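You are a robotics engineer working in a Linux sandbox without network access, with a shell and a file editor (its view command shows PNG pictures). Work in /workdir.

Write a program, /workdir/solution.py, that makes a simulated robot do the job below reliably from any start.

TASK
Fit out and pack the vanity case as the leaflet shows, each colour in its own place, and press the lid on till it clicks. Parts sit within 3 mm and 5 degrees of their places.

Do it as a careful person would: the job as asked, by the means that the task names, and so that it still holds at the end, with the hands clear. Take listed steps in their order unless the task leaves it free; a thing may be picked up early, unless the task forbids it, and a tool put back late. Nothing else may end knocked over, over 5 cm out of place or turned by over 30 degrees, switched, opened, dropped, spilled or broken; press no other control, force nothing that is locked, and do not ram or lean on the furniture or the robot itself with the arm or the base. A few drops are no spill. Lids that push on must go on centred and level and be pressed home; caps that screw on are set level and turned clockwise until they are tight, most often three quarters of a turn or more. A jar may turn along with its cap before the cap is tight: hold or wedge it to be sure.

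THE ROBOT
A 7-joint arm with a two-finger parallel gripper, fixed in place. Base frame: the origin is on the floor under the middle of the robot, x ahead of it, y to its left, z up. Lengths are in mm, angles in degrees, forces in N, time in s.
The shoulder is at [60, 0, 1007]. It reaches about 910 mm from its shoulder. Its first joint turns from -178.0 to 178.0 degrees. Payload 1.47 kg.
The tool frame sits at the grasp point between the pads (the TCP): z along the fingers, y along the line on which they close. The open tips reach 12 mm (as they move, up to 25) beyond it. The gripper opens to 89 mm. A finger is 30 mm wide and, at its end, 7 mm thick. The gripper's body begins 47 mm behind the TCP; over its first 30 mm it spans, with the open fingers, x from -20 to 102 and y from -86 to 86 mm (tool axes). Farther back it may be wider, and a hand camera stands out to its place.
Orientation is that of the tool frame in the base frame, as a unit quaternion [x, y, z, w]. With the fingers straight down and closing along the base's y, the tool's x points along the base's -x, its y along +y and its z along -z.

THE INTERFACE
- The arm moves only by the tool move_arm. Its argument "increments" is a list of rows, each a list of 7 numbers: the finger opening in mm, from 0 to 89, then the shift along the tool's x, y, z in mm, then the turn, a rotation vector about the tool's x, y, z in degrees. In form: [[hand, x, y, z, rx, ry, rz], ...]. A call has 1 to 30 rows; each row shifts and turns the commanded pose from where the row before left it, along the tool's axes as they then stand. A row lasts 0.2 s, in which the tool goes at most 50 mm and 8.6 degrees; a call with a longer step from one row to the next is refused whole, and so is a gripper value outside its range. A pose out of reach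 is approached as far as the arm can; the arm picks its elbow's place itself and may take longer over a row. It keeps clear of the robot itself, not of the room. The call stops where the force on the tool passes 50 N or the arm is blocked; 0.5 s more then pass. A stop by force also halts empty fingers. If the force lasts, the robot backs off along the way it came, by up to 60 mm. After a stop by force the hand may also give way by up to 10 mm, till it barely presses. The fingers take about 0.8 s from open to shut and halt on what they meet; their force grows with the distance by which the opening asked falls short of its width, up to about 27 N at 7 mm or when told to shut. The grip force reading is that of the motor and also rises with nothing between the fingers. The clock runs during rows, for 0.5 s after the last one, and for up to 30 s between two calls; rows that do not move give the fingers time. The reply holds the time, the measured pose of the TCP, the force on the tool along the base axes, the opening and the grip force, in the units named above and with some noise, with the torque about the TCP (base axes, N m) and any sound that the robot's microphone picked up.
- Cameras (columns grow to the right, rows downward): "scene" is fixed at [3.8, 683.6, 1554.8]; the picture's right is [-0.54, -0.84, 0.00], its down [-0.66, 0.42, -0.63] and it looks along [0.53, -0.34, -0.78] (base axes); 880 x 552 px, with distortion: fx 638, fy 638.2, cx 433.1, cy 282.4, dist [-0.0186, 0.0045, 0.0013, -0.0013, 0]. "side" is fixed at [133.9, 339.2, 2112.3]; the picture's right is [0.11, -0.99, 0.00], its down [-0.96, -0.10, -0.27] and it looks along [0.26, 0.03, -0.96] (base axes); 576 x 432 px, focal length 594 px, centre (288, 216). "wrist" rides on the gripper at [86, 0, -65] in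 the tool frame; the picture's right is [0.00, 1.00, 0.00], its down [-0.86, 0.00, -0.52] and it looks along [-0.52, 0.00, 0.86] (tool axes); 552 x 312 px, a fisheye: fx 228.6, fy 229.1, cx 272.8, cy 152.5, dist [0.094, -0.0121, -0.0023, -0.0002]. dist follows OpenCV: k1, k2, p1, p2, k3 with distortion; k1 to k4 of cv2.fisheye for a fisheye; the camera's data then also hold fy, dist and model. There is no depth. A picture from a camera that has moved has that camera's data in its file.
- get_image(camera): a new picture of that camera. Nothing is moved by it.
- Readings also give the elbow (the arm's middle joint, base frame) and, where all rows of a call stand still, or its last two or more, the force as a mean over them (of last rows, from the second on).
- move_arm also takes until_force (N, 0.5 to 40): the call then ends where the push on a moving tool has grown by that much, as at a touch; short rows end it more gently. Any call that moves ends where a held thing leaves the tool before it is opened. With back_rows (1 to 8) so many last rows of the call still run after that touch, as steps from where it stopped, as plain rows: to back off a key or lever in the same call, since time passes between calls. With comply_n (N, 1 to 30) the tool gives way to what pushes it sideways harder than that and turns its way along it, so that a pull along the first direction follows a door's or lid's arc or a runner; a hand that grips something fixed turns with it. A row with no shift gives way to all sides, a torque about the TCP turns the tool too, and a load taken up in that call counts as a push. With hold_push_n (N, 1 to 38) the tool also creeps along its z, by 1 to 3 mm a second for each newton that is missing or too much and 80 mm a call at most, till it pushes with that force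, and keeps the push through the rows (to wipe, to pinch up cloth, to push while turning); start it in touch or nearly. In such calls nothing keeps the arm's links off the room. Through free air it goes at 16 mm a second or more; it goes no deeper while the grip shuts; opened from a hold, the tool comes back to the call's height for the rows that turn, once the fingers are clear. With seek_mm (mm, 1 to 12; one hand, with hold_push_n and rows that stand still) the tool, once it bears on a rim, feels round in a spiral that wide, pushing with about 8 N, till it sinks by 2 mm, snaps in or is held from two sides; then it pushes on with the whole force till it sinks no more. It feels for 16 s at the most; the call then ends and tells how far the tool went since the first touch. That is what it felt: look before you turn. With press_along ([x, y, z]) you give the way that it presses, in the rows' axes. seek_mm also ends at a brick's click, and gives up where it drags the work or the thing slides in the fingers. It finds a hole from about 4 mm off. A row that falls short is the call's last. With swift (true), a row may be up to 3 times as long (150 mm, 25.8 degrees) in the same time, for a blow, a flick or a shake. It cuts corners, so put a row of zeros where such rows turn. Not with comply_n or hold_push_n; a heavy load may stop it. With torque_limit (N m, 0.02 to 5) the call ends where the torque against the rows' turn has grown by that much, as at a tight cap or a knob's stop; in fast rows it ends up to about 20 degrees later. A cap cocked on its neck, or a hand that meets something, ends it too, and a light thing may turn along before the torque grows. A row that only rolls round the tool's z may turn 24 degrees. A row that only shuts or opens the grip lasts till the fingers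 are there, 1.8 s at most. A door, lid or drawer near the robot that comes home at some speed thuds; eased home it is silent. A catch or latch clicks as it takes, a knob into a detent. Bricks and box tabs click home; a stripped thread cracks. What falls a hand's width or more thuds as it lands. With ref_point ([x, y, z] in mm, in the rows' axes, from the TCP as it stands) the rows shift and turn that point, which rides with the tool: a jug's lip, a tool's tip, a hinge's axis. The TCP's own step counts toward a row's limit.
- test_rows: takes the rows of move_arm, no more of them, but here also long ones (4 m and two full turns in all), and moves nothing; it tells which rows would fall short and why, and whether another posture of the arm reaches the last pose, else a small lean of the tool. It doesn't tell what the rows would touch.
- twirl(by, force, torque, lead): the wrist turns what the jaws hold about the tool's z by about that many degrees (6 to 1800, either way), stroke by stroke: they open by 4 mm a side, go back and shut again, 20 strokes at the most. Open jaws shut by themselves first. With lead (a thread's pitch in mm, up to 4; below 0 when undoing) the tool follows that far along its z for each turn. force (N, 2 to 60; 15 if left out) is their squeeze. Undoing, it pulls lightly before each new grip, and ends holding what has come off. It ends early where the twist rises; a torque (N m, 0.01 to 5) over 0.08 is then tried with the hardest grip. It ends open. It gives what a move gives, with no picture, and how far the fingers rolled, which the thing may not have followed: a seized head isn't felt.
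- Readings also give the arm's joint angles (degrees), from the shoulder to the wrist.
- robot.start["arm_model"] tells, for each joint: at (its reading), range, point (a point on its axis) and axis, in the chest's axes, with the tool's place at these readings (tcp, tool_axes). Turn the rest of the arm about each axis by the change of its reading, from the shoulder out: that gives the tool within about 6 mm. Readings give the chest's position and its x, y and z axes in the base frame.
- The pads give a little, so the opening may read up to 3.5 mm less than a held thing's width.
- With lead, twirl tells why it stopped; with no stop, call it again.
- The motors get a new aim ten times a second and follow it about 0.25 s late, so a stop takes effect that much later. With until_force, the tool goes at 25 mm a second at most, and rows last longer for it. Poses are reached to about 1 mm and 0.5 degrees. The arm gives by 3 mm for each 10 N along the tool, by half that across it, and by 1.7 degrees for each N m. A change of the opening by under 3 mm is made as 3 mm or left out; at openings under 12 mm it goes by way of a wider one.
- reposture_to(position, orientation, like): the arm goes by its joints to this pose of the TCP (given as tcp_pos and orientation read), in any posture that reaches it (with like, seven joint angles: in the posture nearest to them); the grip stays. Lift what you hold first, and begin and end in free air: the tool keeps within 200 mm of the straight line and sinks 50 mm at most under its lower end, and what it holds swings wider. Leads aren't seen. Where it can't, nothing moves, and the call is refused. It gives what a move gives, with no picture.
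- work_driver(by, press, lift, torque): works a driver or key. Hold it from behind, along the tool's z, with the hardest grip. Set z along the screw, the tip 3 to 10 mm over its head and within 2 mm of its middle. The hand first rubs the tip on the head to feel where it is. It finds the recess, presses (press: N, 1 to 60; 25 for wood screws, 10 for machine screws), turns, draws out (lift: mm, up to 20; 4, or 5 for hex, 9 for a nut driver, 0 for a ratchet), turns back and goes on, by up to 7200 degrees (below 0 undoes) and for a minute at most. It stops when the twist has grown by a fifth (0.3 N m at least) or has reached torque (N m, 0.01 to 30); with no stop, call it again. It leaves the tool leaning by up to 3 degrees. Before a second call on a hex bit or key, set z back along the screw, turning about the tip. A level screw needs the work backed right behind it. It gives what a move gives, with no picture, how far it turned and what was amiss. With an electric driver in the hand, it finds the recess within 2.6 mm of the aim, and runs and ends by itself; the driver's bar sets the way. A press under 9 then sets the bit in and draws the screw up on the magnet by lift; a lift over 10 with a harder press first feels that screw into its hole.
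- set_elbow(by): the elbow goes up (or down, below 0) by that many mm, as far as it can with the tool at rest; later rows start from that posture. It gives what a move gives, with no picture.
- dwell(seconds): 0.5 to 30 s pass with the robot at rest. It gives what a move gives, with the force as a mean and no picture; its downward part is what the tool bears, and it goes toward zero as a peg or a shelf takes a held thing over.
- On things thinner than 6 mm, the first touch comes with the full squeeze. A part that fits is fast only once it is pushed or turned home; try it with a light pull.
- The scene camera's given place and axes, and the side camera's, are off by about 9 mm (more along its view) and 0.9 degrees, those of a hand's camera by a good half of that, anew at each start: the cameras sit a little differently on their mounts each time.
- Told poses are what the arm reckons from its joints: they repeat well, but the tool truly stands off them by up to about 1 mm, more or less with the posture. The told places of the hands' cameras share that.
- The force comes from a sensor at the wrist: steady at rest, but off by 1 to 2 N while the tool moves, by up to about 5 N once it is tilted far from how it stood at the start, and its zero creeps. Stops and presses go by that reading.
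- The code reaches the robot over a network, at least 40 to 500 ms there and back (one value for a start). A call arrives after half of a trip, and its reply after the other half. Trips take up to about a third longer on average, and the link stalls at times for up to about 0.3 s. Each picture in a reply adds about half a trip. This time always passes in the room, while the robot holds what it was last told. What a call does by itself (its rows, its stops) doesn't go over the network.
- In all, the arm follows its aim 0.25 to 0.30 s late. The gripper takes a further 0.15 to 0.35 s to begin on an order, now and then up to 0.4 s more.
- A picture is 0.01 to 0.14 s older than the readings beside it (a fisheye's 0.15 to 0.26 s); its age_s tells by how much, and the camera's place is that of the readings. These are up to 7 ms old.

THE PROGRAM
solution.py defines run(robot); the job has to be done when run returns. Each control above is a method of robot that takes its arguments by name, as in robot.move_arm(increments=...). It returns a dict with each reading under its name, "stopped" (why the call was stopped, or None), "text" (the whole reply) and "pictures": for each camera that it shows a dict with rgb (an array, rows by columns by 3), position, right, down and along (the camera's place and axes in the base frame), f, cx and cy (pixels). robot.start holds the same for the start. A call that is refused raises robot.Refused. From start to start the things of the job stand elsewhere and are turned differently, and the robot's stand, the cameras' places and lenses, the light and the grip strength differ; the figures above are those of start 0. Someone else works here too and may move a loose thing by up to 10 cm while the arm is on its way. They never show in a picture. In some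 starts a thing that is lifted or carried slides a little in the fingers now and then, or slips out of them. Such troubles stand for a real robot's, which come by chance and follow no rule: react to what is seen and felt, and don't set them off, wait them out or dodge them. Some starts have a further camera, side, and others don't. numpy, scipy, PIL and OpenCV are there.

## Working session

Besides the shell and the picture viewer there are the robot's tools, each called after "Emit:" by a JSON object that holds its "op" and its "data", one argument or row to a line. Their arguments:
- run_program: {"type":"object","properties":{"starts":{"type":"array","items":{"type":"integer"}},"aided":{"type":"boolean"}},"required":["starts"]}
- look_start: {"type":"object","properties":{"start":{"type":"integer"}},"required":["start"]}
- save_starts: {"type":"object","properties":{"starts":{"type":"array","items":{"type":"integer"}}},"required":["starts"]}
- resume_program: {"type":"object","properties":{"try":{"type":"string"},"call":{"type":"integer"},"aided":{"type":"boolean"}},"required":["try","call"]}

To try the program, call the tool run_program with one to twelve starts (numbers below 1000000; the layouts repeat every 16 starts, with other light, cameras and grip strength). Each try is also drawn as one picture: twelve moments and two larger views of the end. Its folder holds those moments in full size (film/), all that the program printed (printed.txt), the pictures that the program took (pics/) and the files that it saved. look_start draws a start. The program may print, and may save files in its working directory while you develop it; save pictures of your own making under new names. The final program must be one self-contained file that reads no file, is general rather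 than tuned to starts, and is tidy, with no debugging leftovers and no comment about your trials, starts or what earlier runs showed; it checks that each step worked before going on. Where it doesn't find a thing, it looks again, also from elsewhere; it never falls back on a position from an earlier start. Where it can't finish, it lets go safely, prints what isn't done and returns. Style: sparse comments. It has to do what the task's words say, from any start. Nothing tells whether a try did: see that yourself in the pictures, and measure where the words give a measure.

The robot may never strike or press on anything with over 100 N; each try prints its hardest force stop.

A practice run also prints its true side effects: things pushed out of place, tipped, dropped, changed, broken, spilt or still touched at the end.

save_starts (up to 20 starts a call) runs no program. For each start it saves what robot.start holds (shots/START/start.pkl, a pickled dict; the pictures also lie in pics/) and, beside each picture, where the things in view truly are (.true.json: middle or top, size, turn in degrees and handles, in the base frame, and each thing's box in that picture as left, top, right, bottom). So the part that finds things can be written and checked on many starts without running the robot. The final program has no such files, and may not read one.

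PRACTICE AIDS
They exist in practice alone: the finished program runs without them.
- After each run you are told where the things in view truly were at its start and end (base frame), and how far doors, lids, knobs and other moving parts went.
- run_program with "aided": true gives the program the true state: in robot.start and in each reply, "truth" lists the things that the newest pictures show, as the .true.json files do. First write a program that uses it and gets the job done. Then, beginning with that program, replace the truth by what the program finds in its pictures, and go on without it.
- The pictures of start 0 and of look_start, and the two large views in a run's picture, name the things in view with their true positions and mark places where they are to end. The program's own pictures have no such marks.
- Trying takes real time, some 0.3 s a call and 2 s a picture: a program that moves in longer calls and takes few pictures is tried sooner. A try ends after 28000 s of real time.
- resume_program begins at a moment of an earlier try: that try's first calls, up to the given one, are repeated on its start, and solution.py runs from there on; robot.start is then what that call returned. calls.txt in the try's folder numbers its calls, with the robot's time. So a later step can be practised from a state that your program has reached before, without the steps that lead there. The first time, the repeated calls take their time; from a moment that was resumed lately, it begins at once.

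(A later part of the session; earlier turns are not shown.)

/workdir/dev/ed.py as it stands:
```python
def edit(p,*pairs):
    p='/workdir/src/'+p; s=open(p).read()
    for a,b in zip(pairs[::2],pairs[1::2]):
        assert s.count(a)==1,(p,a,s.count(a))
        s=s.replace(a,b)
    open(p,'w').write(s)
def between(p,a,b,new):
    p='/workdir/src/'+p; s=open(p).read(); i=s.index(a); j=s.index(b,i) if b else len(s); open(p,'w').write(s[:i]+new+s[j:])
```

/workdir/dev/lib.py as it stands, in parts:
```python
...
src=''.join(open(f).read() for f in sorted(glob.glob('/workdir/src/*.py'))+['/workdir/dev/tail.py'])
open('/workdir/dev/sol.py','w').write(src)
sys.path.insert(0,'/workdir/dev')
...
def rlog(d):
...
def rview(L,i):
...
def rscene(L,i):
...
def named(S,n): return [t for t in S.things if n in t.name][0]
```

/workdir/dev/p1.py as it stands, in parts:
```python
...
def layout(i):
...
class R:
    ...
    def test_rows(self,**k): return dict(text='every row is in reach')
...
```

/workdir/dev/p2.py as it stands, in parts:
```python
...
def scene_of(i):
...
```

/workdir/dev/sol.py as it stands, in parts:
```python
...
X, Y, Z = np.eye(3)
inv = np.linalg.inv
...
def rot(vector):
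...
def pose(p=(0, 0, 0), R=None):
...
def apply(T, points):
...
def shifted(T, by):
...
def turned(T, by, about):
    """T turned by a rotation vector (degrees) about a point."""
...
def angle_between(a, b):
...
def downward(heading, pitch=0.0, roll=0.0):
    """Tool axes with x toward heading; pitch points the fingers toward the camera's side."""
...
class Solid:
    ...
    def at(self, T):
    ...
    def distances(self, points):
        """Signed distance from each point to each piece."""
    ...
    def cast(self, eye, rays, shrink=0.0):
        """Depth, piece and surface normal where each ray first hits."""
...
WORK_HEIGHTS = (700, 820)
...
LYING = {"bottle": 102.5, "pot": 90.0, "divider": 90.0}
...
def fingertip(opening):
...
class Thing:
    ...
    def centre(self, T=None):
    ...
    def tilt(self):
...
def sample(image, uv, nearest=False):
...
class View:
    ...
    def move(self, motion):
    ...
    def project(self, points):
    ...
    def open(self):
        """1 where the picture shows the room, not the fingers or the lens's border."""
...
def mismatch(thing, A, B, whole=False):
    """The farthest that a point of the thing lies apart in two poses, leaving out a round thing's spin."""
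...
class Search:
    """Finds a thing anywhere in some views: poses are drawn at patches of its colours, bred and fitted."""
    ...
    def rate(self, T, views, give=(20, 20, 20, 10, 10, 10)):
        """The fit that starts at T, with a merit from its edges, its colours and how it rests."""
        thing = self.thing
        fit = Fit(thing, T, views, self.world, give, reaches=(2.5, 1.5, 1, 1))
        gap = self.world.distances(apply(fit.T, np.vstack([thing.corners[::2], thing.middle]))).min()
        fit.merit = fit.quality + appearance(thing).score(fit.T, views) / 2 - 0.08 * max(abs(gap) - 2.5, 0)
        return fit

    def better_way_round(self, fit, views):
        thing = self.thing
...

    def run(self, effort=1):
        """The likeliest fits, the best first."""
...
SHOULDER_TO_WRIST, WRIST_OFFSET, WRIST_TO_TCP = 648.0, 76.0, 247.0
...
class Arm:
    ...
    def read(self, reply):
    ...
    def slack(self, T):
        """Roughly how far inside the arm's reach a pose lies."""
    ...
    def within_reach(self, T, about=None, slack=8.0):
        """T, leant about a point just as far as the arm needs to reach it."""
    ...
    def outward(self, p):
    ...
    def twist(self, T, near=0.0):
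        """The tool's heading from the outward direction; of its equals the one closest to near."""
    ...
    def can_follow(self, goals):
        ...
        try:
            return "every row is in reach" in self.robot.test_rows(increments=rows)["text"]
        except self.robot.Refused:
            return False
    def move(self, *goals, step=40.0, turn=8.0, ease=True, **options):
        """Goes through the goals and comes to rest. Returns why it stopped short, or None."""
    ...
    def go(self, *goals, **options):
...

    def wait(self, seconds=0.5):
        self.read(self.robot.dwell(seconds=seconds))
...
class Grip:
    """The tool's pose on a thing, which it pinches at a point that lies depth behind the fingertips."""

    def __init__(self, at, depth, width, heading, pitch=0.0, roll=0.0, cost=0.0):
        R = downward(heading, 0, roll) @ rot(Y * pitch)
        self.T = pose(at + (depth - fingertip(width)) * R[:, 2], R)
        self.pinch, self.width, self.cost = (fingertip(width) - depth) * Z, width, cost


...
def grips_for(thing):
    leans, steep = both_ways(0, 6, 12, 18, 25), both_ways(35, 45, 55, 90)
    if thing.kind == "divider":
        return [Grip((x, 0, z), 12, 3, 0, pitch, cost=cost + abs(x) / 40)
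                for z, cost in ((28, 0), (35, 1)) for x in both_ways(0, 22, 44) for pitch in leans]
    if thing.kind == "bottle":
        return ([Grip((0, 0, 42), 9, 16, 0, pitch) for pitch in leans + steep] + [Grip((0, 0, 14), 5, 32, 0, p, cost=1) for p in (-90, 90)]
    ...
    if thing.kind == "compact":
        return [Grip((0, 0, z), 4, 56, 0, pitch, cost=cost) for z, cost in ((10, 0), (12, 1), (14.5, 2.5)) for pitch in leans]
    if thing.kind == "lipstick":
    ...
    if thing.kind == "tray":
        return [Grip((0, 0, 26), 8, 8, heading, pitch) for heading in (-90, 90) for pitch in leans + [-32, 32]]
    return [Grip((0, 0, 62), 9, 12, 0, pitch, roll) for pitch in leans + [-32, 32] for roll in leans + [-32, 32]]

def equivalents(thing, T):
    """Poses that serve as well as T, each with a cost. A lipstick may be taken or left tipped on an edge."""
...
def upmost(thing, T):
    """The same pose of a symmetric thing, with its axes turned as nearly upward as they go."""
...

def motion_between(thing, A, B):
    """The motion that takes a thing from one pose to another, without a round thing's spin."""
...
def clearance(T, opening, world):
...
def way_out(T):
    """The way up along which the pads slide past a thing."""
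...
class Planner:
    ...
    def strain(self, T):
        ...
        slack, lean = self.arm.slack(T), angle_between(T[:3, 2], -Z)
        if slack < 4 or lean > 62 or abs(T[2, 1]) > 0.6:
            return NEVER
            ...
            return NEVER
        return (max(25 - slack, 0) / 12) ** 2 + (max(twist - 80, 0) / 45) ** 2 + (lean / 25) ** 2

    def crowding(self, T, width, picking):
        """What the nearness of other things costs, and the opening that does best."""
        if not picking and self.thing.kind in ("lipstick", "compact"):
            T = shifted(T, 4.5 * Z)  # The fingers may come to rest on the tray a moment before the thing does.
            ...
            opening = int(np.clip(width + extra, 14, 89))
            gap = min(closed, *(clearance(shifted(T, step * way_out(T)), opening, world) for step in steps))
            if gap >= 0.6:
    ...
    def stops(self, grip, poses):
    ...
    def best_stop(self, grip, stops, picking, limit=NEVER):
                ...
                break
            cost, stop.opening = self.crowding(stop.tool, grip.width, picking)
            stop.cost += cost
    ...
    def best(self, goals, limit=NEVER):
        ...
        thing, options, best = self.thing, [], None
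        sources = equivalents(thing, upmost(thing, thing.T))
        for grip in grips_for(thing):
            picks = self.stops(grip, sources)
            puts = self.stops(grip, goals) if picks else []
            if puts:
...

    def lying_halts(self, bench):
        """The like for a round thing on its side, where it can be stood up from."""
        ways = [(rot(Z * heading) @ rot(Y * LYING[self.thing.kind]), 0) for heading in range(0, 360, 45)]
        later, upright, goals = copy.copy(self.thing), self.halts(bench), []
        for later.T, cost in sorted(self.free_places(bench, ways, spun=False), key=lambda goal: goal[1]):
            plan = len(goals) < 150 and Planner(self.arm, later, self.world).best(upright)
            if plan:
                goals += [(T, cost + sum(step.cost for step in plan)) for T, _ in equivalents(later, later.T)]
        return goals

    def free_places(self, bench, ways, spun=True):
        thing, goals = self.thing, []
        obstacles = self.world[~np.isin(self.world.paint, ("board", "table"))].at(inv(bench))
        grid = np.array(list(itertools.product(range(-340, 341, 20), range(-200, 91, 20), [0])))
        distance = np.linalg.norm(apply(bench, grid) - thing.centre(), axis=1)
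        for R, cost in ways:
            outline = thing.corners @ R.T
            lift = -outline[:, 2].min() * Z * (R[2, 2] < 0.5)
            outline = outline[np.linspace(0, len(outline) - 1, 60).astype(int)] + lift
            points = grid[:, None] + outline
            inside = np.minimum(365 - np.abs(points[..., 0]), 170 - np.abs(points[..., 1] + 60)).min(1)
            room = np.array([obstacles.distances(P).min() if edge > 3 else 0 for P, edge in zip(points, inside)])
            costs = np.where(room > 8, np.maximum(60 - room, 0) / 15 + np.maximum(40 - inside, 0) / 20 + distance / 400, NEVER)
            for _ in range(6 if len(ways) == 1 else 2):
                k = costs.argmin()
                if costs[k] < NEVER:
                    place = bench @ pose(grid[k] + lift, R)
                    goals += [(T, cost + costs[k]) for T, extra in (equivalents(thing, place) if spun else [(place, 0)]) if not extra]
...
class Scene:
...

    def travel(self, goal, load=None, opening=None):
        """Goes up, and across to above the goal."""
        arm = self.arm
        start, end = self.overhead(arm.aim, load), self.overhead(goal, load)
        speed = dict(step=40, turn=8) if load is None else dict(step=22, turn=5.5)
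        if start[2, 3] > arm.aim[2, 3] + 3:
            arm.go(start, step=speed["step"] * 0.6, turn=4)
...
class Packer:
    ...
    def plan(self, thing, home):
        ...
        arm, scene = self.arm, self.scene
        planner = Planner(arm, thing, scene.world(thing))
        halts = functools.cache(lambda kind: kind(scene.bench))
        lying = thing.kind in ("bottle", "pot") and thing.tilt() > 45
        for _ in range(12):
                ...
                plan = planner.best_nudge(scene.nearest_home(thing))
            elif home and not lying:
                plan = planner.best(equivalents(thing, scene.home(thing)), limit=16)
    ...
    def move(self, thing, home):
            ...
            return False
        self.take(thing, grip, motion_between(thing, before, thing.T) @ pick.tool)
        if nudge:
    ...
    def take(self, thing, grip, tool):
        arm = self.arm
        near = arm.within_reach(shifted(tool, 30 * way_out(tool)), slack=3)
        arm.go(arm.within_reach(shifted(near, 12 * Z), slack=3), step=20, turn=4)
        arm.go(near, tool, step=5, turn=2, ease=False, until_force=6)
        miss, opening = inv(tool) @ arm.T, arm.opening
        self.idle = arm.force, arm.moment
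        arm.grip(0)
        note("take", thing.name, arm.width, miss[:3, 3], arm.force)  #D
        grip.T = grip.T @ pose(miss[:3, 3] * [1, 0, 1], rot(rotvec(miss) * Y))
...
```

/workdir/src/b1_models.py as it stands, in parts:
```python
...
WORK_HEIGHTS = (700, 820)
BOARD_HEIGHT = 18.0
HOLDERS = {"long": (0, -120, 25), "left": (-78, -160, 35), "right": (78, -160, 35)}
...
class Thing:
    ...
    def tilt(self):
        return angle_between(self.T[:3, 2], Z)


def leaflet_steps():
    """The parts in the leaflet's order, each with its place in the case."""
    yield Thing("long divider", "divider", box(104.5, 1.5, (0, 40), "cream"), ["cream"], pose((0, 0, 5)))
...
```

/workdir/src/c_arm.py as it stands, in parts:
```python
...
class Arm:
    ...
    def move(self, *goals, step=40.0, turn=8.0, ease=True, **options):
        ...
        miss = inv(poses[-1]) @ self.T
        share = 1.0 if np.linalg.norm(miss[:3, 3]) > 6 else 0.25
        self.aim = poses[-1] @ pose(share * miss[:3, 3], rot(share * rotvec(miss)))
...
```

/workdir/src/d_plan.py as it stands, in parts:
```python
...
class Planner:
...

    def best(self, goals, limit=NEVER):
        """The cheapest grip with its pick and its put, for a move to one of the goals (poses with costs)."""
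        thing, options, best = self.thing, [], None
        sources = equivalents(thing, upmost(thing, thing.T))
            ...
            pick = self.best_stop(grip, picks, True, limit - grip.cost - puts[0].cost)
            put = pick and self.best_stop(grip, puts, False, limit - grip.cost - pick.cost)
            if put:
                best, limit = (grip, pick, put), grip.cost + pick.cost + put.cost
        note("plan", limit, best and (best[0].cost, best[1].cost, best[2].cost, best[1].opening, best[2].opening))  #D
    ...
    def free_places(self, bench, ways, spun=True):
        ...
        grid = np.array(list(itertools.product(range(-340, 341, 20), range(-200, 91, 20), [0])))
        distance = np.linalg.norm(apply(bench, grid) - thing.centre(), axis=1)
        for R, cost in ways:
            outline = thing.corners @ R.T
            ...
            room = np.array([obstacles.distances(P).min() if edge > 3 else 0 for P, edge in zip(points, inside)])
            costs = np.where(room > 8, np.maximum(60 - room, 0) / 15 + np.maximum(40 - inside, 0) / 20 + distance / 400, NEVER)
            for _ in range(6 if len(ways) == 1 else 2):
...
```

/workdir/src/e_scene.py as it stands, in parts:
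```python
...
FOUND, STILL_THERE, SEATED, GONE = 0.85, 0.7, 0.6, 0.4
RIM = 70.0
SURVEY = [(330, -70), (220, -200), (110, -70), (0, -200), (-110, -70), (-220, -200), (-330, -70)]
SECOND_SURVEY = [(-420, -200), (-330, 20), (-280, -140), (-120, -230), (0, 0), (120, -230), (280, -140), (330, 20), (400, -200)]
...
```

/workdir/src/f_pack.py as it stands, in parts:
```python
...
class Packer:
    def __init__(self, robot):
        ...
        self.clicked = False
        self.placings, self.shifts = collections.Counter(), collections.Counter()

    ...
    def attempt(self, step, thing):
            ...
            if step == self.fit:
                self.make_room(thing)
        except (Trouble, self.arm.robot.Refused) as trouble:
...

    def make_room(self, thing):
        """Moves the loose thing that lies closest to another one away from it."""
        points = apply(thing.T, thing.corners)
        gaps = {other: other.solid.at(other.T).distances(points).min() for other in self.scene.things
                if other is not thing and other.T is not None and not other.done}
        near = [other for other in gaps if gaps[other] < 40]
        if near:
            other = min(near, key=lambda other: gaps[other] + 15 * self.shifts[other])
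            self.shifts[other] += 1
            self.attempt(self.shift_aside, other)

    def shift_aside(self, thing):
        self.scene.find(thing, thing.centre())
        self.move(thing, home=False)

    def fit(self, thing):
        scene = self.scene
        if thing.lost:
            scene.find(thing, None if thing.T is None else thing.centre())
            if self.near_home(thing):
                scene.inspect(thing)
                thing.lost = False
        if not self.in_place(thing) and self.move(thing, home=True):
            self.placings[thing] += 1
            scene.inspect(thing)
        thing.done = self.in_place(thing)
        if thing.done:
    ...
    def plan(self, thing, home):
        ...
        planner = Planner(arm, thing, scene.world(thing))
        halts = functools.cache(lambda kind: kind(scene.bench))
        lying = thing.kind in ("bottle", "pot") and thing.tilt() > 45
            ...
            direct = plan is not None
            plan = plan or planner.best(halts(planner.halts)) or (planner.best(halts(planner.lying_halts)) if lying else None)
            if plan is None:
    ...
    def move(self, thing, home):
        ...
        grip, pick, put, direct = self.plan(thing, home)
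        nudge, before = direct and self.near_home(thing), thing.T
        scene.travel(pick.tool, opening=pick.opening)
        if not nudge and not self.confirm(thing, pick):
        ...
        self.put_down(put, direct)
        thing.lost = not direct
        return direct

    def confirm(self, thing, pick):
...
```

View /workdir/runs/015_start52/film.png

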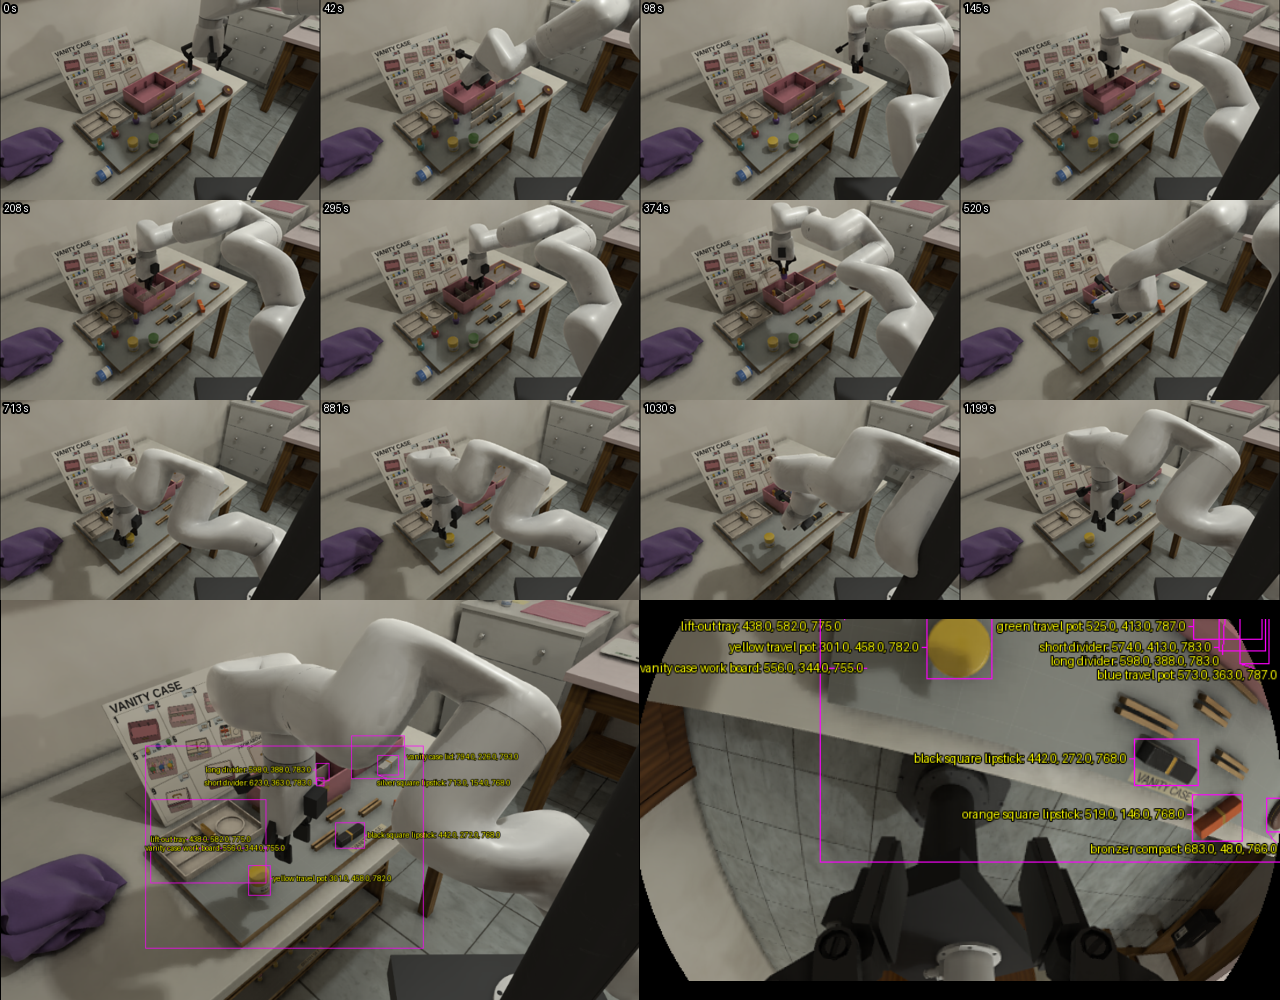

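```bash
cd /workdir/dev && cat > e1.py <<'EOF'
from ed import *
edit('d_plan.py',
'''heading, pitch=0.0, roll=0.0, cost=0.0):''','''heading, pitch=0.0, roll=0.0, cost=0.0, graze=0.0):''',
'''        self.pinch, self.width, self.cost = (fingertip(width) - depth) * Z, width, cost
''','''        self.pinch, self.width, self.cost, self.graze = (fingertip(width) - depth) * Z, width, cost, graze
''',
'''which it pinches at a point that lies depth behind the fingertips."""''','''which it pinches at a point that lies depth behind the fingertips.
    The tips may graze what the thing lies on by some millimetres."""''',
'''        return [Grip((x, 0, z), 12, 3, 0, pitch, cost=cost + abs(x) / 40)
                for z, cost in ((28, 0), (35, 1)) for x in both_ways(0, 22, 44) for pitch in leans]
''','''        shifts = both_ways(0, 22, 44)
        faces = [Grip((x, 0, z), depth, 3, 0, pitch, cost=cost + abs(x) / 40)
                 for z, depth, cost in ((28, 12, 0), (35, 12, 1), (35, 5, 4)) for x in shifts for pitch in leans]
        edges = [Grip((x, 0, 20), 2.5 - abs(pitch) / 3.8, 40, 0, pitch, roll, cost=abs(x) / 15 + abs(pitch) / 5, graze=3)
                 for x in shifts for pitch in both_ways(0, 6, 12, 18) for roll in (-90, 90)]
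        return faces + edges * (thing.tilt() > 40)
''',
'''(14.5, 2.5)) for pitch in leans]''','''(14.5, 2.5)) for pitch in leans + slants]''',
'''leans, steep = both_ways(0, 6, 12, 18, 25), both_ways(35, 45, 55, 90)''','''leans, slants, steep = both_ways(0, 6, 12, 18, 25), both_ways(32, 40), both_ways(35, 45, 55, 90)''',
'''for pitch in leans + [-32, 32]]
    return [Grip((0, 0, 62), 9, 12, 0, pitch, roll) for pitch in leans + [-32, 32] for roll in leans + [-32, 32]]''',
'''for pitch in leans + slants]
    return [Grip((0, 0, 62), 9, 12, 0, pitch, roll) for pitch in leans + slants for roll in leans + slants]''',
'''def motion_between(''','''def raised(thing):
    """A fallen divider's pose once a finger under its top edge has tipped it half way up."""
    T = thing.T
    lack, side = 45 - np.degrees(np.arctan2(T[2, 2], abs(T[2, 1]))), np.sign(T[2, 1])
    return T @ turned(np.eye(4), -side * lack * X, -1.5 * side * Y) if thing.kind == "divider" and lack > 0 else T


def entry(thing, grip, tool, opening):
    """Where the open fingers pass a thing: lower than the pick if one of them has to get under a fallen divider."""
    drop = (apply(thing.T, 40 * Z) - apply(raised(thing), 40 * Z)) * (grip.width == 3)
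    up = tool[:3, 1] * np.sign(tool[2, 1])
    return shifted(tool, drop + up * min(-drop @ up, opening / 2 - 4.5))


def motion_between(''',
'''lean > 62 or abs(T[2, 1]) > 0.6:''','''lean > 62 or abs(T[2, 1]) > 0.73:''',
'''        return (max(25 - slack, 0) / 12) ** 2 + (max(twist - 80, 0) / 45) ** 2 + (lean / 25) ** 2
''','''        wrist = np.linalg.norm((T[:3, 3] - WRIST_TO_TCP * T[:3, 2] - self.arm.shoulder)[:2])
        return (max(25 - slack, 0) / 12) ** 2 + (max(twist - 80, 0) / 45) ** 2 + (lean / 25) ** 2 + (max(320 - wrist, 0) / 50) ** 2
''',
'''    def crowding(self, T, width, picking):
        """What the nearness of other things costs, and the opening that does best."""
''','''    def crowding(self, T, grip, picking):
        """What the nearness of other things costs, and the opening that does best."""
        T, width = shifted(T, grip.graze * way_out(T)), grip.width
''',
'''            gap = min(closed, *(clearance(shifted(T, step * way_out(T)), opening, world) for step in steps))''',
'''            passing = entry(self.thing, grip, T, opening) if picking else T
            gap = min(closed, *(clearance(shifted(passing, step * way_out(T)), opening, world) for step in steps))''',
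'self.crowding(stop.tool, grip.width, picking)','self.crowding(stop.tool, grip, picking)',
'''        sources = equivalents(thing, upmost(thing, thing.T))
        for grip in grips_for(thing):
            picks = self.stops(grip, sources)
''','''        sources, scooped = equivalents(thing, upmost(thing, thing.T)), equivalents(thing, raised(thing))
        for grip in grips_for(thing):
            picks = self.stops(grip, scooped if grip.width == 3 else sources)
''')
between('d_plan.py','    def lying_halts','        grid = np.array(','''    def lying_halts(self, bench):
        """The like for a fallen thing that is to stay on its side, in places where it can be stood up from."""
        thing = self.thing
        ways = [(rot(Z * heading) @ rot(Y * LYING[thing.kind]), 0) for heading in range(0, 360, 45)]
        places = self.free_places(bench, ways, spun=False) if thing.round else self.brinks(bench)
        later, upright, found = copy.copy(thing), self.halts(bench), []
        for later.T, cost in sorted(places, key=lambda place: place[1]):
            plan = len(found) < 8 and mismatch(thing, later.T, thing.T) > 40 and Planner(self.arm, later, self.world).best(upright)
            if plan:
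                found.append((later.T, cost + sum(step.cost for step in plan)))
        return [(T, cost) for place, cost in found for T, _ in equivalents(thing, place)]

    def obstacles(self):
        return self.world[~np.isin(self.world.paint, ("board", "table"))]

    def brinks(self, bench):
        """Poses with costs in which a divider lies flat with its top edge out over the board's edge."""
        spots = [(x, -230, -90) for x in range(-300, 301, 25)] + [(s * 365, y, 90 - s * 90) for s in (-1, 1) for y in range(-170, 41, 30)]
        for x, y, heading in spots:
            T = bench @ pose((x, y, 1.5), rot(Z * heading)) @ pose(-28 * X, np.column_stack([Y, Z, X]))
            room = self.obstacles().distances(apply(T, self.thing.corners)).min()
            if room > 5:
                yield T, max(25 - room, 0) / 10 + self.strain(T @ pose(40 * Z, downward(0, 0, -45))) % 100

    def free_places(self, bench, ways, spun=True):
        thing, goals, obstacles = self.thing, [], self.obstacles().at(inv(bench))
''')
edit('d_plan.py',''' + self.strain(T @ pose(40 * Z, downward(0, 0, -45))) % 100''',''' + abs(np.linalg.norm(T[:3, 3] - self.arm.shoulder) - 620) / 100''')
edit('b3_search.py','''        thing = self.thing
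        if thing.kind not in ("lipstick", "tray", "pot"):
            return fit
''','''        thing = self.thing
        if thing.kind == "divider" and angle_between(fit.T[:3, 2], Z) > 30:
            fit.T = max(fit.T, fit.T @ turned(np.eye(4), 180 * X, thing.middle), key=lambda T: self.notch_darkness(T, views))
        if thing.kind not in ("lipstick", "tray", "pot"):
            return fit
''','''    def better_way_round(''','''    def notch_darkness(self, T, views):
        """The long divider is notched from above, the short ones from below."""
        notches, heights = ((-35, 35), range(24, 38, 2)) if self.thing.size[0] > 200 else ((0,), range(4, 18, 2))
        points = np.array([[[(x + aside, 0, z) for aside in (-7, 7, -1, 0, 1)] for z in heights] for x in notches])
        light = np.array([sample(view.tones, view.project(apply(T, points)))[..., 0] for view in views])
        return np.sum(light[..., :2].mean(-1) - light[..., 2:].min(-1)) if views else 0.0

    def better_way_round(''')
edit('c_arm.py','''    def wait(self''','''    def contorted(self):
        """True if the wrist or the upper arm has rolled over, which costs reach."""
        joints = self.reply["joint angles"]
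        return abs(joints[4]) > 100 or abs(joints[2]) > 100

    def straighten(self, height):
        """Swings into the plain posture, high over the bench."""
        heading = self.outward(self.T[:3, 3])
        self.read(self.robot.reposture_to(position=[float(x) for x in self.shoulder * [1, 1, 0] + rot(Z * heading) @ (450, 0, height)],
                                          orientation=[float(x) for x in Rotation.from_matrix(downward(heading)).as_quat()],
                                          like=[float(heading), -10.0, 0.0, 100.0, 0.0, 90.0, 0.0]))
        self.wait()
        self.aim = self.T
        note("straightened", np.array(self.reply["joint angles"]))  #D

    def wait(self''',
'''            return "every row is in reach" in self.robot.test_rows(increments=rows)["text"]
''','''            text = self.robot.test_rows(increments=rows)["text"]
            if "every row is in reach" not in text: note("test", text[:300], np.array(self.reply["joint angles"]))  #D
            return "every row is in reach" in text
''')
edit('e_scene.py','''        arm = self.arm
        start, end = self.overhead(arm.aim, load)''','''        arm = self.arm
        if load is None:
            self.unwind()
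        start, end = self.overhead(arm.aim, load)''','''    def travel(self''','''    def unwind(self):
        arm = self.arm
        if arm.contorted():
            note("contorted", np.array(arm.reply["joint angles"]))  #D
            arm.move(arm.within_reach(shifted(self.overhead(arm.aim), 80 * Z)), step=25, turn=4)
            arm.straighten(WORK_HEIGHTS[1] + 280)

    def travel(self''')
edit('f_pack.py','''        planner = Planner(arm, thing, scene.world(thing))
        halts = functools''','''        scene.unwind()
        planner = Planner(arm, thing, scene.world(thing))
        halts = functools''','''lying = thing.kind in ("bottle", "pot") and thing.tilt() > 45''','''lying = thing.kind in LYING and thing.tilt() > 45''',
'elif home and not lying:','elif home and not (lying and thing.round):',
'''        self.take(thing, grip, motion_between(thing, before, thing.T) @ pick.tool)''','''        self.take(thing, grip, motion_between(thing, before, thing.T) @ pick.tool)''',
'''        near = arm.within_reach(shifted(tool, 30 * way_out(tool)), slack=3)
''','''        passing = entry(thing, grip, tool, arm.opening)
        near = arm.within_reach(shifted(passing, 30 * way_out(tool)), slack=3)
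''','''        arm.go(near, tool, step=5, turn=2, ease=False, until_force=6)
''','''        arm.go(near, passing, step=5, turn=2, ease=False, until_force=6)
        if not np.allclose(passing, tool):
            arm.go(tool, step=2, until_force=6)
''','''note("take", thing.name, arm.width, miss[:3, 3], arm.force)''','''note("take", thing.name, arm.width, miss[:3, 3], arm.force, np.array(arm.reply["joint angles"]).round())''')
EOF
python3 e1.py; sed -i "s#open('/workdir/dev/sol.py','w').write(src)#import os\nif open('/workdir/dev/sol.py').read()!=src: open('/workdir/dev/sol.py.%d'%os.getpid(),'w').write(src); os.replace('/workdir/dev/sol.py.%d'%os.getpid(),'/workdir/dev/sol.py')#" lib.py
sed -i 's/def test_rows(self,\*\*k).*/&\n    def reposture_to(self,**k): return self.start/' p1.py
cat > t22.py <<'EOF'
from lib import *
from p1 import layout,R
def packer_at(d,i=-1):
    L=rlog(d); st,tr,C=layout(int(d.split('start')[1])%16); r=R(); r.start=st; P=Packer(r); S=rscene(L,i); S.arm=P.arm; P.scene=S
    return L,P,S
def steps(P,S,th):
    for n in range(3):
        t=time.time()
        try: g,a,b,direct=P.plan(th,True)
        except Trouble as e: print('  ',th.name,e); break
        d=lambda s:f'cost {s.cost:.1f} open {s.opening} lean {angle_between(s.tool[:3,2],-Z):.0f} tw {P.arm.twist(s.tool):.0f} sl {P.arm.slack(s.tool):.0f}'
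        print('  ',th.name[:12],g.width,round(g.cost,1),'|',d(a),'|',d(b),'home' if direct else apply(inv(S.bench),th.centre(b.T)).round(),f'{time.time()-t:.1f}s')
        th.T=b.T
        if direct: break
if __name__=='__main__':
  for d in ('015_start48','015_start54'):
    L,P,S=packer_at(d); th=named(S,'right'); V=[rview(L,i) for i in (len(L)-1,len(L)-2)]
    s=Search(th,V,S.world(th),S.bench); f=s.run(2)[0]; th.T=f.T
    print(f.merit,(inv(S.bench)@f.T)[:3,2],s.notch_darkness(f.T,V),s.notch_darkness(f.T@turned(np.eye(4),180*X,th.middle),V))
    steps(P,S,th)
  L,P,S=packer_at('015_start56'); steps(P,S,named(S,'lid'))
  L,P,S=packer_at('015_start51',87); steps(P,S,named(S,'compact'))
EOF
export OMP_NUM_THREADS=1; python3 t22.py
```

```text
1.9084409810554623 [-0.03  0.97 -0.25] 20.207481 -0.05157274Traceback (most recent call last):
  File "/workdir/dev/t22.py", line 20, in <module>
    steps(P,S,th)
    ~~~~~^^^^^^^^
  File "/workdir/dev/t22.py", line 9, in steps
    try: g,a,b,direct=P.plan(th,True)
                      ~~~~~~^^^^^^^^^
  File "/workdir/dev/sol.py", line 1594, in plan
    plan = planner.best(equivalents(thing, scene.home(thing)), limit=16)
  File "/workdir/dev/sol.py", line 1143, in best
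    for grip in grips_for(thing):
                ~~~~~~~~~^^^^^^^
  File "/workdir/dev/sol.py", line 995, in grips_for
    return faces + edges * (thing.tilt() > 40)
                   ~~~~~~^~~~~~~~~~~~~~~~~~~~~
TypeError: can't multiply sequence by non-int of type 'numpy.bool'
```

```bash
cd /workdir/dev && sed -i 's/return faces + edges \* (thing.tilt() > 40)/return faces + edges if thing.tilt() > 40 else faces/' ../src/d_plan.py; export OMP_NUM_THREADS=1; python3 t22.py; python3 p2.py divider 90 0,6,13 6
```

```text
1.9084409810554623 [-0.03  0.97 -0.25] 20.207481 -0.05157274
   right short  40 5.3 | cost 5.1 open 58 lean 22 tw -68 sl 16 | cost 16.7 open 49 lean 12 tw 71 sl 196 [-225. -222.    2.] 7.1s
   right short  3 4.5 | cost 5.0 open 21 lean 45 tw 78 sl 386 | cost 0.3 open 14 lean 0 tw 12 sl 27 home 0.8s
2.0466433360038283 [-0.05  1.   -0.  ] 17.64155 0.14507282
   right short  40 6.5 | cost 8.2 open 44 lean 24 tw 118 sl 241 | cost 16.3 open 49 lean 18 tw -48 sl 391 [ 250. -222.    2.] 15.6s
   right short  3 4.5 | cost 4.9 open 21 lean 45 tw -39 sl 379 | cost 0.2 open 14 lean 0 tw 10 sl 189 home 1.2s
   lid 12 0.0 | cost 3.2 open 30 lean 43 tw 41 sl 19 | cost 4.6 open 21 lean 49 tw 116 sl 84 home 0.1s
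   compact 56 2.5 | cost 0.4 open 74 lean 17 tw -15 sl 28 | cost 7.1 open 65 lean 32 tw -56 sl 148 home 0.2s
0 X(6) X(13) X(2) X(12) X(8) X(5) 5s
6 lH lH lH lH lH lH 80s
13 lH lH lH lH lH lH 64s
```

```bash
cd /workdir/dev && cat > e1.py <<'EOF'
from ed import *
edit('d_plan.py',
'''        T, width = shifted(T, grip.graze * way_out(T)), grip.width
''','''        width = grip.width
        if grip.grazes:
            if clearance(shifted(T, 3 * way_out(T)), width + 8, self.world) < 0.6:
                return NEVER, None
            T = shifted(T, 8 * way_out(T))
''','cost=0.0, graze=0.0','cost=0.0, grazes=False','self.cost, self.graze = (fingertip(width) - depth) * Z, width, cost, graze','self.cost, self.grazes = (fingertip(width) - depth) * Z, width, cost, grazes',
'graze=3','grazes=True','''The tips may graze what the thing lies on by some millimetres.''','On a thin thing the tips graze what it lies on.','(35, 5, 4)','(35, 5, 2.4)',
'''        distance = np.linalg.norm(apply(bench, grid) - thing.centre(), axis=1)
''','''        remote = np.linalg.norm(apply(bench, grid) - thing.centre(), axis=1) / 400 \\
            + np.maximum(np.linalg.norm(apply(bench, grid) - self.arm.shoulder, axis=1) - 680, 0) / 40
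''','distance / 400, NEVER','remote, NEVER',
'''    def best(self, goals, limit=NEVER):
        """The cheapest grip with its pick and its put, for a move to one of the goals (poses with costs)."""''',
'''    def least_put_cost(self, goals):
        """What the best grip and put would cost if the thing could be picked up in any way."""
        least = NEVER
        for grip in grips_for(self.thing):
            put = self.best_stop(grip, self.stops(grip, goals), False, least - grip.cost)
            least = grip.cost + put.cost if put else least
        return least

    def best(self, goals, put_limit=NEVER):
        """The cheapest grip with its pick and its put, for a move to one of the goals (poses with costs)."""''',
'thing, options, best = self.thing, [], None','thing, options, best, limit = self.thing, [], None, NEVER',
'''False, limit - grip.cost - pick.cost)
            if put:
                best, limit = (grip, pick, put), grip.cost + pick.cost + put.cost''','''False, min(limit - pick.cost, put_limit) - grip.cost)
            if put:
                best, limit = (grip, pick, put), grip.cost + pick.cost + put.cost''')
edit('f_pack.py','''                plan = planner.best(equivalents(thing, scene.home(thing)), limit=16)
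''','''                goals = equivalents(thing, scene.home(thing))
                plan = planner.best(goals, planner.least_put_cost(goals) + 3 + 3 * self.halts[thing])
''','''        halts = functools.cache(lambda kind: kind(scene.bench))''','''        places = functools.cache(lambda kind: kind(scene.bench))''',
'planner.best(halts(planner.halts)) or (planner.best(halts(planner.lying_halts))','planner.best(places(planner.halts)) or (planner.best(places(planner.lying_halts))',
'self.placings, self.shifts = collections.Counter(), collections.Counter()','self.placings, self.halts = collections.Counter(), collections.Counter()',
'15 * self.shifts[other])\n            self.shifts[other] += 1\n','15 * self.halts[other])\n',
'''        thing.lost = not direct
''','''        thing.lost = not direct
        self.halts[thing] += not direct and not lying
''','''        nudge, before = direct and self.near_home(thing), thing.T
''','''        nudge, before, lying = direct and self.near_home(thing), thing.T, thing.fallen()
''','''        lying = thing.kind in LYING and thing.tilt() > 45
''','''        lying = thing.fallen()
''','''        self.placings[thing] += 1
        raise Cramped''','''        self.placings[thing] += 1
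        self.halts[thing] += 1
        raise Cramped''')
edit('b1_models.py','''        return angle_between(self.T[:3, 2], Z)
''','''        return angle_between(self.T[:3, 2], Z)

    def fallen(self):
        return self.kind in LYING and self.tilt() > 40
''')
edit('d_plan.py','faces + edges if thing.tilt() > 40 else faces','faces + edges if thing.fallen() else faces')
edit('d_plan.py','''        if thing.kind in ("bottle", "pot") and thing.tilt() > 45:''','''xx''') if 0 else None
EOF
python3 e1.py; export OMP_NUM_THREADS=1; python3 t22.py; cat > t23.py <<'EOF'
from lib import *
from p2 import scene_of
for i in range(16):
    P,S=scene_of(i); out=[]
    for k in (0,2):
        th=S.things[k]
        for t in S.things[:k]: t.T,t.done=S.home(t),True
        th.T=S.bench@pose((0,-120,11.5),rot(X*90)); pl=Planner(P.arm,th,S.world(th)); b=list(pl.brinks(S.bench)); up=pl.halts(S.bench); later=copy.copy(th); n=0
        for later.T,c in b[::2]: n+=bool(Planner(P.arm,later,pl.world).best(up+[(S.home(th),0)]))
        out.append((len(b),n,len(up)))
    print(i,out,flush=True)
EOF
python3 t23.py
```

```text
1.9084409810554623 [-0.03  0.97 -0.25] 20.207481 -0.05157274
   right short  40 5.3 | cost 2.7 open 52 lean 22 tw -68 sl 16 | cost 12.2 open 49 lean 12 tw 71 sl 196 [-225. -222.    2.] 9.1s
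   right short  3 3.0 | cost 5.0 open 21 lean 45 tw 78 sl 386 | cost 0.3 open 14 lean 0 tw 12 sl 27 home 0.9s
2.0466433360038283 [-0.05  1.   -0.  ] 17.64155 0.14507282
   right short divider there is no way to grip it
   lid 12 0.0 | cost 3.2 open 30 lean 43 tw 41 sl 19 | cost 7.4 open 21 lean 49 tw 2 sl 224 [-260.  -40.   34.] 0.3s
   lid 12 0.0 | cost 0.0 open 30 lean 0 tw -9 sl 96 | cost 0.0 open 21 lean 0 tw -77 sl 32 home 0.2s
   compact 56 0 | cost 0.4 open 74 lean 17 tw -15 sl 31 | cost 3.1 open 65 lean 32 tw 15 sl 222 [ 280. -160.    8.] 0.8s
   compact 56 0 | cost 0.1 open 74 lean 0 tw 15 sl 100 | cost 0.6 open 65 lean 0 tw -56 sl 77 home 0.5s
0 [(0, 0, 14), (3, 2, 32)]
1 [(1, 0, 12), (4, 1, 32)]
2 [(2, 1, 16), (5, 3, 32)]
3 [(0, 0, 20), (0, 0, 32)]
4 [(3, 1, 20), (6, 2, 32)]
5 [(1, 1, 12), (3, 2, 32)]
6 [(5, 3, 28), (7, 4, 32)]
7 [(6, 3, 20), (10, 5, 32)]
8 [(4, 2, 26), (8, 4, 32)]
9 [(1, 1, 20), (5, 2, 32)]
10 [(5, 3, 24), (8, 4, 32)]
11 [(0, 0, 28), (3, 1, 32)]
12 [(4, 2, 32), (5, 3, 32)]
13 [(3, 2, 28), (6, 3, 32)]
14 [(1, 1, 32), (7, 3, 32)]
15 [(1, 1, 20), (2, 1, 32)]
```

```bash
cd /workdir/dev && cat > e1.py <<'EOF'
from ed import *
between('d_plan.py','    def lying_halts','    def free_places','''    def lying_halts(self, bench):
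        """The like for a round thing that is to stay on its side, in places where it can be stood up from."""
        thing = self.thing
        ways = [(rot(Z * heading) @ rot(Y * LYING[thing.kind]), 0) for heading in range(0, 360, 45)]
        upright, found = self.halts(bench), []
        for T, cost in sorted(self.free_places(bench, ways, spun=False), key=lambda place: place[1]):
            plan = len(found) < 8 and mismatch(thing, T, thing.T) > 40 and self.supposing(T).best(upright)
            if plan:
                found.append((T, cost + sum(step.cost for step in plan)))
        return [(T, cost) for place, cost in found for T, _ in equivalents(thing, place)]

    def corner_halts(self, case):
        """The like for a fallen divider: flat across a back corner of the case, where a finger gets under its top edge."""
        goals = []
        for side, inward in itertools.product((-1, 1), (22, 30)):
            T = case @ pose((side * 105, 70, RIM + 1.5), rot(Z * (-90 - 45 * side))) @ pose(inward * X, np.column_stack([Y, Z, X]))
            cost = self.supposing(T).least_pick_cost(scooping=True)
            goals += [(A @ turned(pose(), tip * X, 20 * Z) if not tip else shifted(A @ turned(pose(), tip * X, 20 * Z), abs(tip) / 3 * Z), cost + abs(tip) / 2)
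                      for A, _ in equivalents(self.thing, T) for tip in both_ways(0, 7)]
        return goals

    def supposing(self, T):
        """A planner for the time when the thing lies at T."""
        later = copy.copy(self.thing)
        later.T = T
        return Planner(self.arm, later, self.world)

    def obstacles(self):
        return self.world[~np.isin(self.world.paint, ("board", "table"))]

    def best_drag(self, bench):
        """The tool's pose on top of the thing, and a shift that brings the thing where it can be gripped."""
        thing, obstacles = self.thing, self.obstacles()
        above = thing.centre() + 100 * Z
        top = above - min(thing.solid.at(thing.T).cast(above, -Z[None])[0][0], 100) * Z
        tools = [self.arm.within_reach(pose(top + fingertip(0) * Z, downward(heading)), top) for heading in range(0, 360, 15)]
        points = apply(thing.T, thing.corners) + 3 * Z
        touching = min(obstacles.distances(points).min(), 0) - 0.5
        best, limit = None, NEVER
        for length, heading in itertools.product((20, 35, 55, 80), range(0, 360, 30)):
            shift = length * bench[:3, :3] @ rot(Z * heading) @ X
            steps = [share * shift for share in np.linspace(0, 1, length // 5)]
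            x, y, _ = apply(inv(bench), top + shift)
            if length / 12 > limit or y < -215 or abs(x) > 450 or any(obstacles.distances(points + s).min() < touching for s in steps):
                continue
            cost = length / 12 + max(self.supposing(shifted(thing.T, share * shift)).least_pick_cost() for share in (0.85, 1))
            for tool in sorted(tools, key=self.strain):
                if cost + self.strain(tool) < limit and all(clearance(shifted(tool, s + 5 * Z), 0, self.world) > 2 for s in steps[::2]):
                    best, limit = (tool, shift), cost + self.strain(tool)
        note("drag", limit, best and best[1] @ bench[:3, :3])  #D
        return best

''')
edit('d_plan.py','''A @ turned(pose(), tip * X, 20 * Z) if not tip else shifted(A @ turned(pose(), tip * X, 20 * Z), abs(tip) / 3 * Z), cost + abs(tip) / 2)''','''shifted(A @ turned(pose(), tip * X, 20 * Z), abs(tip) / 3 * Z), cost + abs(tip) / 2)''',
'''    def least_put_cost(''','''    def picks(self, grip):
        thing = self.thing
        return self.stops(grip, equivalents(thing, raised(thing) if grip.width == 3 else upmost(thing, thing.T)))

    def least_pick_cost(self, scooping=False):
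        least = NEVER
        for grip in grips_for(self.thing):
            pick = not (scooping and grip.grazes) and self.best_stop(grip, self.picks(grip), True, least - grip.cost)
            least = grip.cost + pick.cost if pick else least
        return least

    def least_put_cost(''',
'''        sources, scooped = equivalents(thing, upmost(thing, thing.T)), equivalents(thing, raised(thing))
''','','''            picks = self.stops(grip, scooped if grip.width == 3 else sources)
''','''            picks = self.picks(grip)
''',
'''        shifts = both_ways(0, 22, 44)
''','''        end = thing.size[0] / 2 - 8
''','for x in shifts for pitch in leans]','for x in both_ways(0, 22, 44) for pitch in leans]',
'''cost=abs(x) / 15 + abs(pitch) / 5, grazes=True)
                 for x in shifts for pitch''','''cost=abs(x) / 25 + abs(pitch) / 4, grazes=True)
                 for x in np.linspace(-end, end, 9) for pitch''',
'''            if clearance(shifted(T, 3 * way_out(T)), width + 8, self.world) < 0.6:''','''            if clearance(shifted(T, 3.5 * way_out(T)), width + 4, self.world) < 0.6:''',
'''            T = shifted(T, 8 * way_out(T))
''','''            T = shifted(T, 6 * way_out(T))
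''')
edit('e_scene.py','RIM = 70.0\n','')
edit('b1_models.py','BOARD_HEIGHT = 18.0','BOARD_HEIGHT, RIM = 18.0, 70.0')
edit('c_arm.py','''        share = 1.0 if np.linalg.norm(miss[:3, 3]) > 6 else 0.25''','''        share = 1.0 if np.linalg.norm(miss[:3, 3]) > 6 or "hold_push_n" in options else 0.25''')
between('f_pack.py','    def make_room','    def shift_aside','''    def make_room(self, thing):
        """Moves a loose thing out of the way of another, or else draws that one into the open."""
        arm, scene, points = self.arm, self.scene, apply(thing.T, thing.corners)
        gaps = {other: other.solid.at(other.T).distances(points).min() + 25 * self.halts[other] for other in scene.things
                if other is not thing and other.T is not None and not other.done}
        near = sorted((other for other in gaps if gaps[other] < 70), key=gaps.get)
        blocking = [other for other in near if Planner(arm, thing, scene.world(thing, other)).least_pick_cost() < NEVER]
        drag = not blocking and Planner(arm, thing, scene.world(thing)).best_drag(scene.bench)
        if drag:
            self.drag(thing, *drag)
        elif near:
            self.attempt(self.shift_aside, (blocking + near)[0])

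    def drag(self, thing, tool, shift):
        arm = self.arm
        self.scene.travel(tool, opening=0.0)
        arm.go(arm.within_reach(shifted(tool, 10 * Z)), step=15, turn=4)
        arm.move(shifted(tool, -4 * Z), step=1.5, ease=False, until_force=3)
        arm.move(shifted(arm.aim, 0 * Z), hold_push_n=4)
        arm.move(shifted(arm.aim, shift), step=3, hold_push_n=4, until_force=12)
        note("dragged", (arm.T[:3, 3] - tool[:3, 3]) @ self.scene.bench[:3, :3], arm.force, arm.reply["stopped"])  #D
        thing.T = shifted(thing.T, (arm.T[:3, 3] - tool[:3, 3]) * [1, 1, 0])
        self.back_off()

''')
edit('f_pack.py','''                self.make_room(thing)''','''                self.attempt(self.make_room, thing)''',
'''        places = functools.cache(lambda kind: kind(scene.bench))
''','''        places = functools.cache(lambda kind: kind(scene.case.T if kind == planner.corner_halts else scene.bench))
''','''(planner.best(places(planner.lying_halts)) if lying else None)''','''(
                planner.best(places(planner.lying_halts if thing.round else planner.corner_halts)) if lying else None)''')
EOF
python3 e1.py; export OMP_NUM_THREADS=1; cat > t23.py <<'EOF'
from lib import *
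from p2 import scene_of
from t22 import *
def chain(P,S,th):
    res=''
    for n in range(5):
        try: g,a,b,direct=P.plan(th,True)
        except Trouble as e:
            d=Planner(P.arm,th,S.world(th)).best_drag(S.bench)
            if not d: return res+'X'
            th.T=shifted(th.T,d[1]); res+=f'd{(d[1]@S.bench[:3,:3])[:2].round()}'; continue
        th.T=b.T; res+=('H' if direct else 'u' if th.tilt()<45 else 'l')+f'({g.cost:.0f},{a.cost:.0f},{b.cost:.0f})'
        if direct: break
    return res
for d in ('015_start48','015_start54'):
    L,P,S=packer_at(d); th=named(S,'right'); V=[rview(L,i) for i in (len(L)-1,len(L)-2)]
    th.T=Search(th,V,S.world(th),S.bench).run(2)[0].T; t=time.time(); print(d,chain(P,S,th),time.time()-t)
for i in (0,2,6,15):
    for k,x in ((0,0),(1,-70),(2,70)):
        P,S=scene_of(i); th=S.things[k]; t0=time.time()
        for t in S.things[:k]: t.T,t.done=S.home(t),True
        th.T=S.bench@pose((x,-135,11.5),rot(X*-90))
        print(i,k,chain(P,S,th),round(time.time()-t0),flush=True)
EOF
python3 t23.py
```

```text
015_start48 l(4,2,8)H(3,5,0) 10.39037561416626
015_start54 l(2,2,8)H(3,5,0) 15.04788851737976
0 0 d[-55.   0.]l(5,1,8)H(3,5,1) 29
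0 1 l(5,0,9)H(3,5,0) 11
0 2 l(2,2,8)H(3,5,0) 8
2 0 d[55.  0.]l(4,2,7)H(2,5,0) 34
2 1 l(4,0,8)H(3,5,0) 13
2 2 l(2,3,8)H(3,5,0) 11
6 0 d[55.  0.]l(4,1,7)H(2,5,0) 50
6 1 l(2,1,8)H(3,5,0) 16
6 2 l(2,1,8)H(3,5,0) 17
15 0 d[-35.   0.]l(5,1,8)H(3,5,1) 25
15 1 l(5,1,9)H(3,5,0) 8
15 2 d[ -0. -35.]l(2,1,8)H(3,5,0) 19
```

```bash
cd /workdir && cat build.sh && cat > dev/hook_drop.py <<'EOF'
_carry, _work, DROPPED = Packer.carry, Packer.work, set()
def _dropping(self, put, home):
    thing, arm = self.held, self.arm
    if thing.kind in DROP and home and thing not in DROPPED:
        DROPPED.add(thing)
        rnd = np.random.default_rng(int(abs(arm.T[0, 3]) * 1e3))
        load = (thing, apply(inv(self.grip.T), thing.corners))
        a, b = self.scene.overhead(arm.aim, load), self.scene.overhead(put.tool, load)
        poses = arm.path(a, arm.present_twist(), b, arm.twist(b), 5, 2, False)
        f = rnd.uniform(*SHARE)
        arm.go(a, poses[int(f * (len(poses) - 1))], step=22, turn=5.5)
        note("TESTDROP", thing.name, f)
        arm.grip(arm.width + 12); arm.grip(0)
        raise Trouble("test drop")
    _carry(self, put, home)
Packer.carry = _dropping
_audit_under = Packer.audit_under
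_fit = Packer.fit
def _fit_only(self, thing):
    if thing.kind in SKIP: thing.done = True; thing.skipped = True; return
    if thing.kind == STOP: raise KeyboardInterrupt
    _fit(self, thing)
Packer.fit = _fit_only
def _work_only(self):
    try: _work(self)
    except KeyboardInterrupt: pass
Packer.work = _work_only
EOF
cat > test.sh <<'EOF'
#!/bin/bash
./build.sh; echo "$2" >> solution.py; cat dev/hook_$1.py >> solution.py
EOF
chmod +x test.sh; ./test.sh drop 'DROP, SHARE, STOP, SKIP = ("divider",), (0, 0.3), "bottle", ()'
```

```text
#!/bin/bash
cd /workdir
if [ "$1" = final ]; then cat src/*.py | grep -v '#D$' > solution.py; else cat src/*.py dev/tail.py > solution.py; fi
python3 -c "import ast;ast.parse(open('/workdir/solution.py').read())" && wc -l solution.py
2010 solution.py
```

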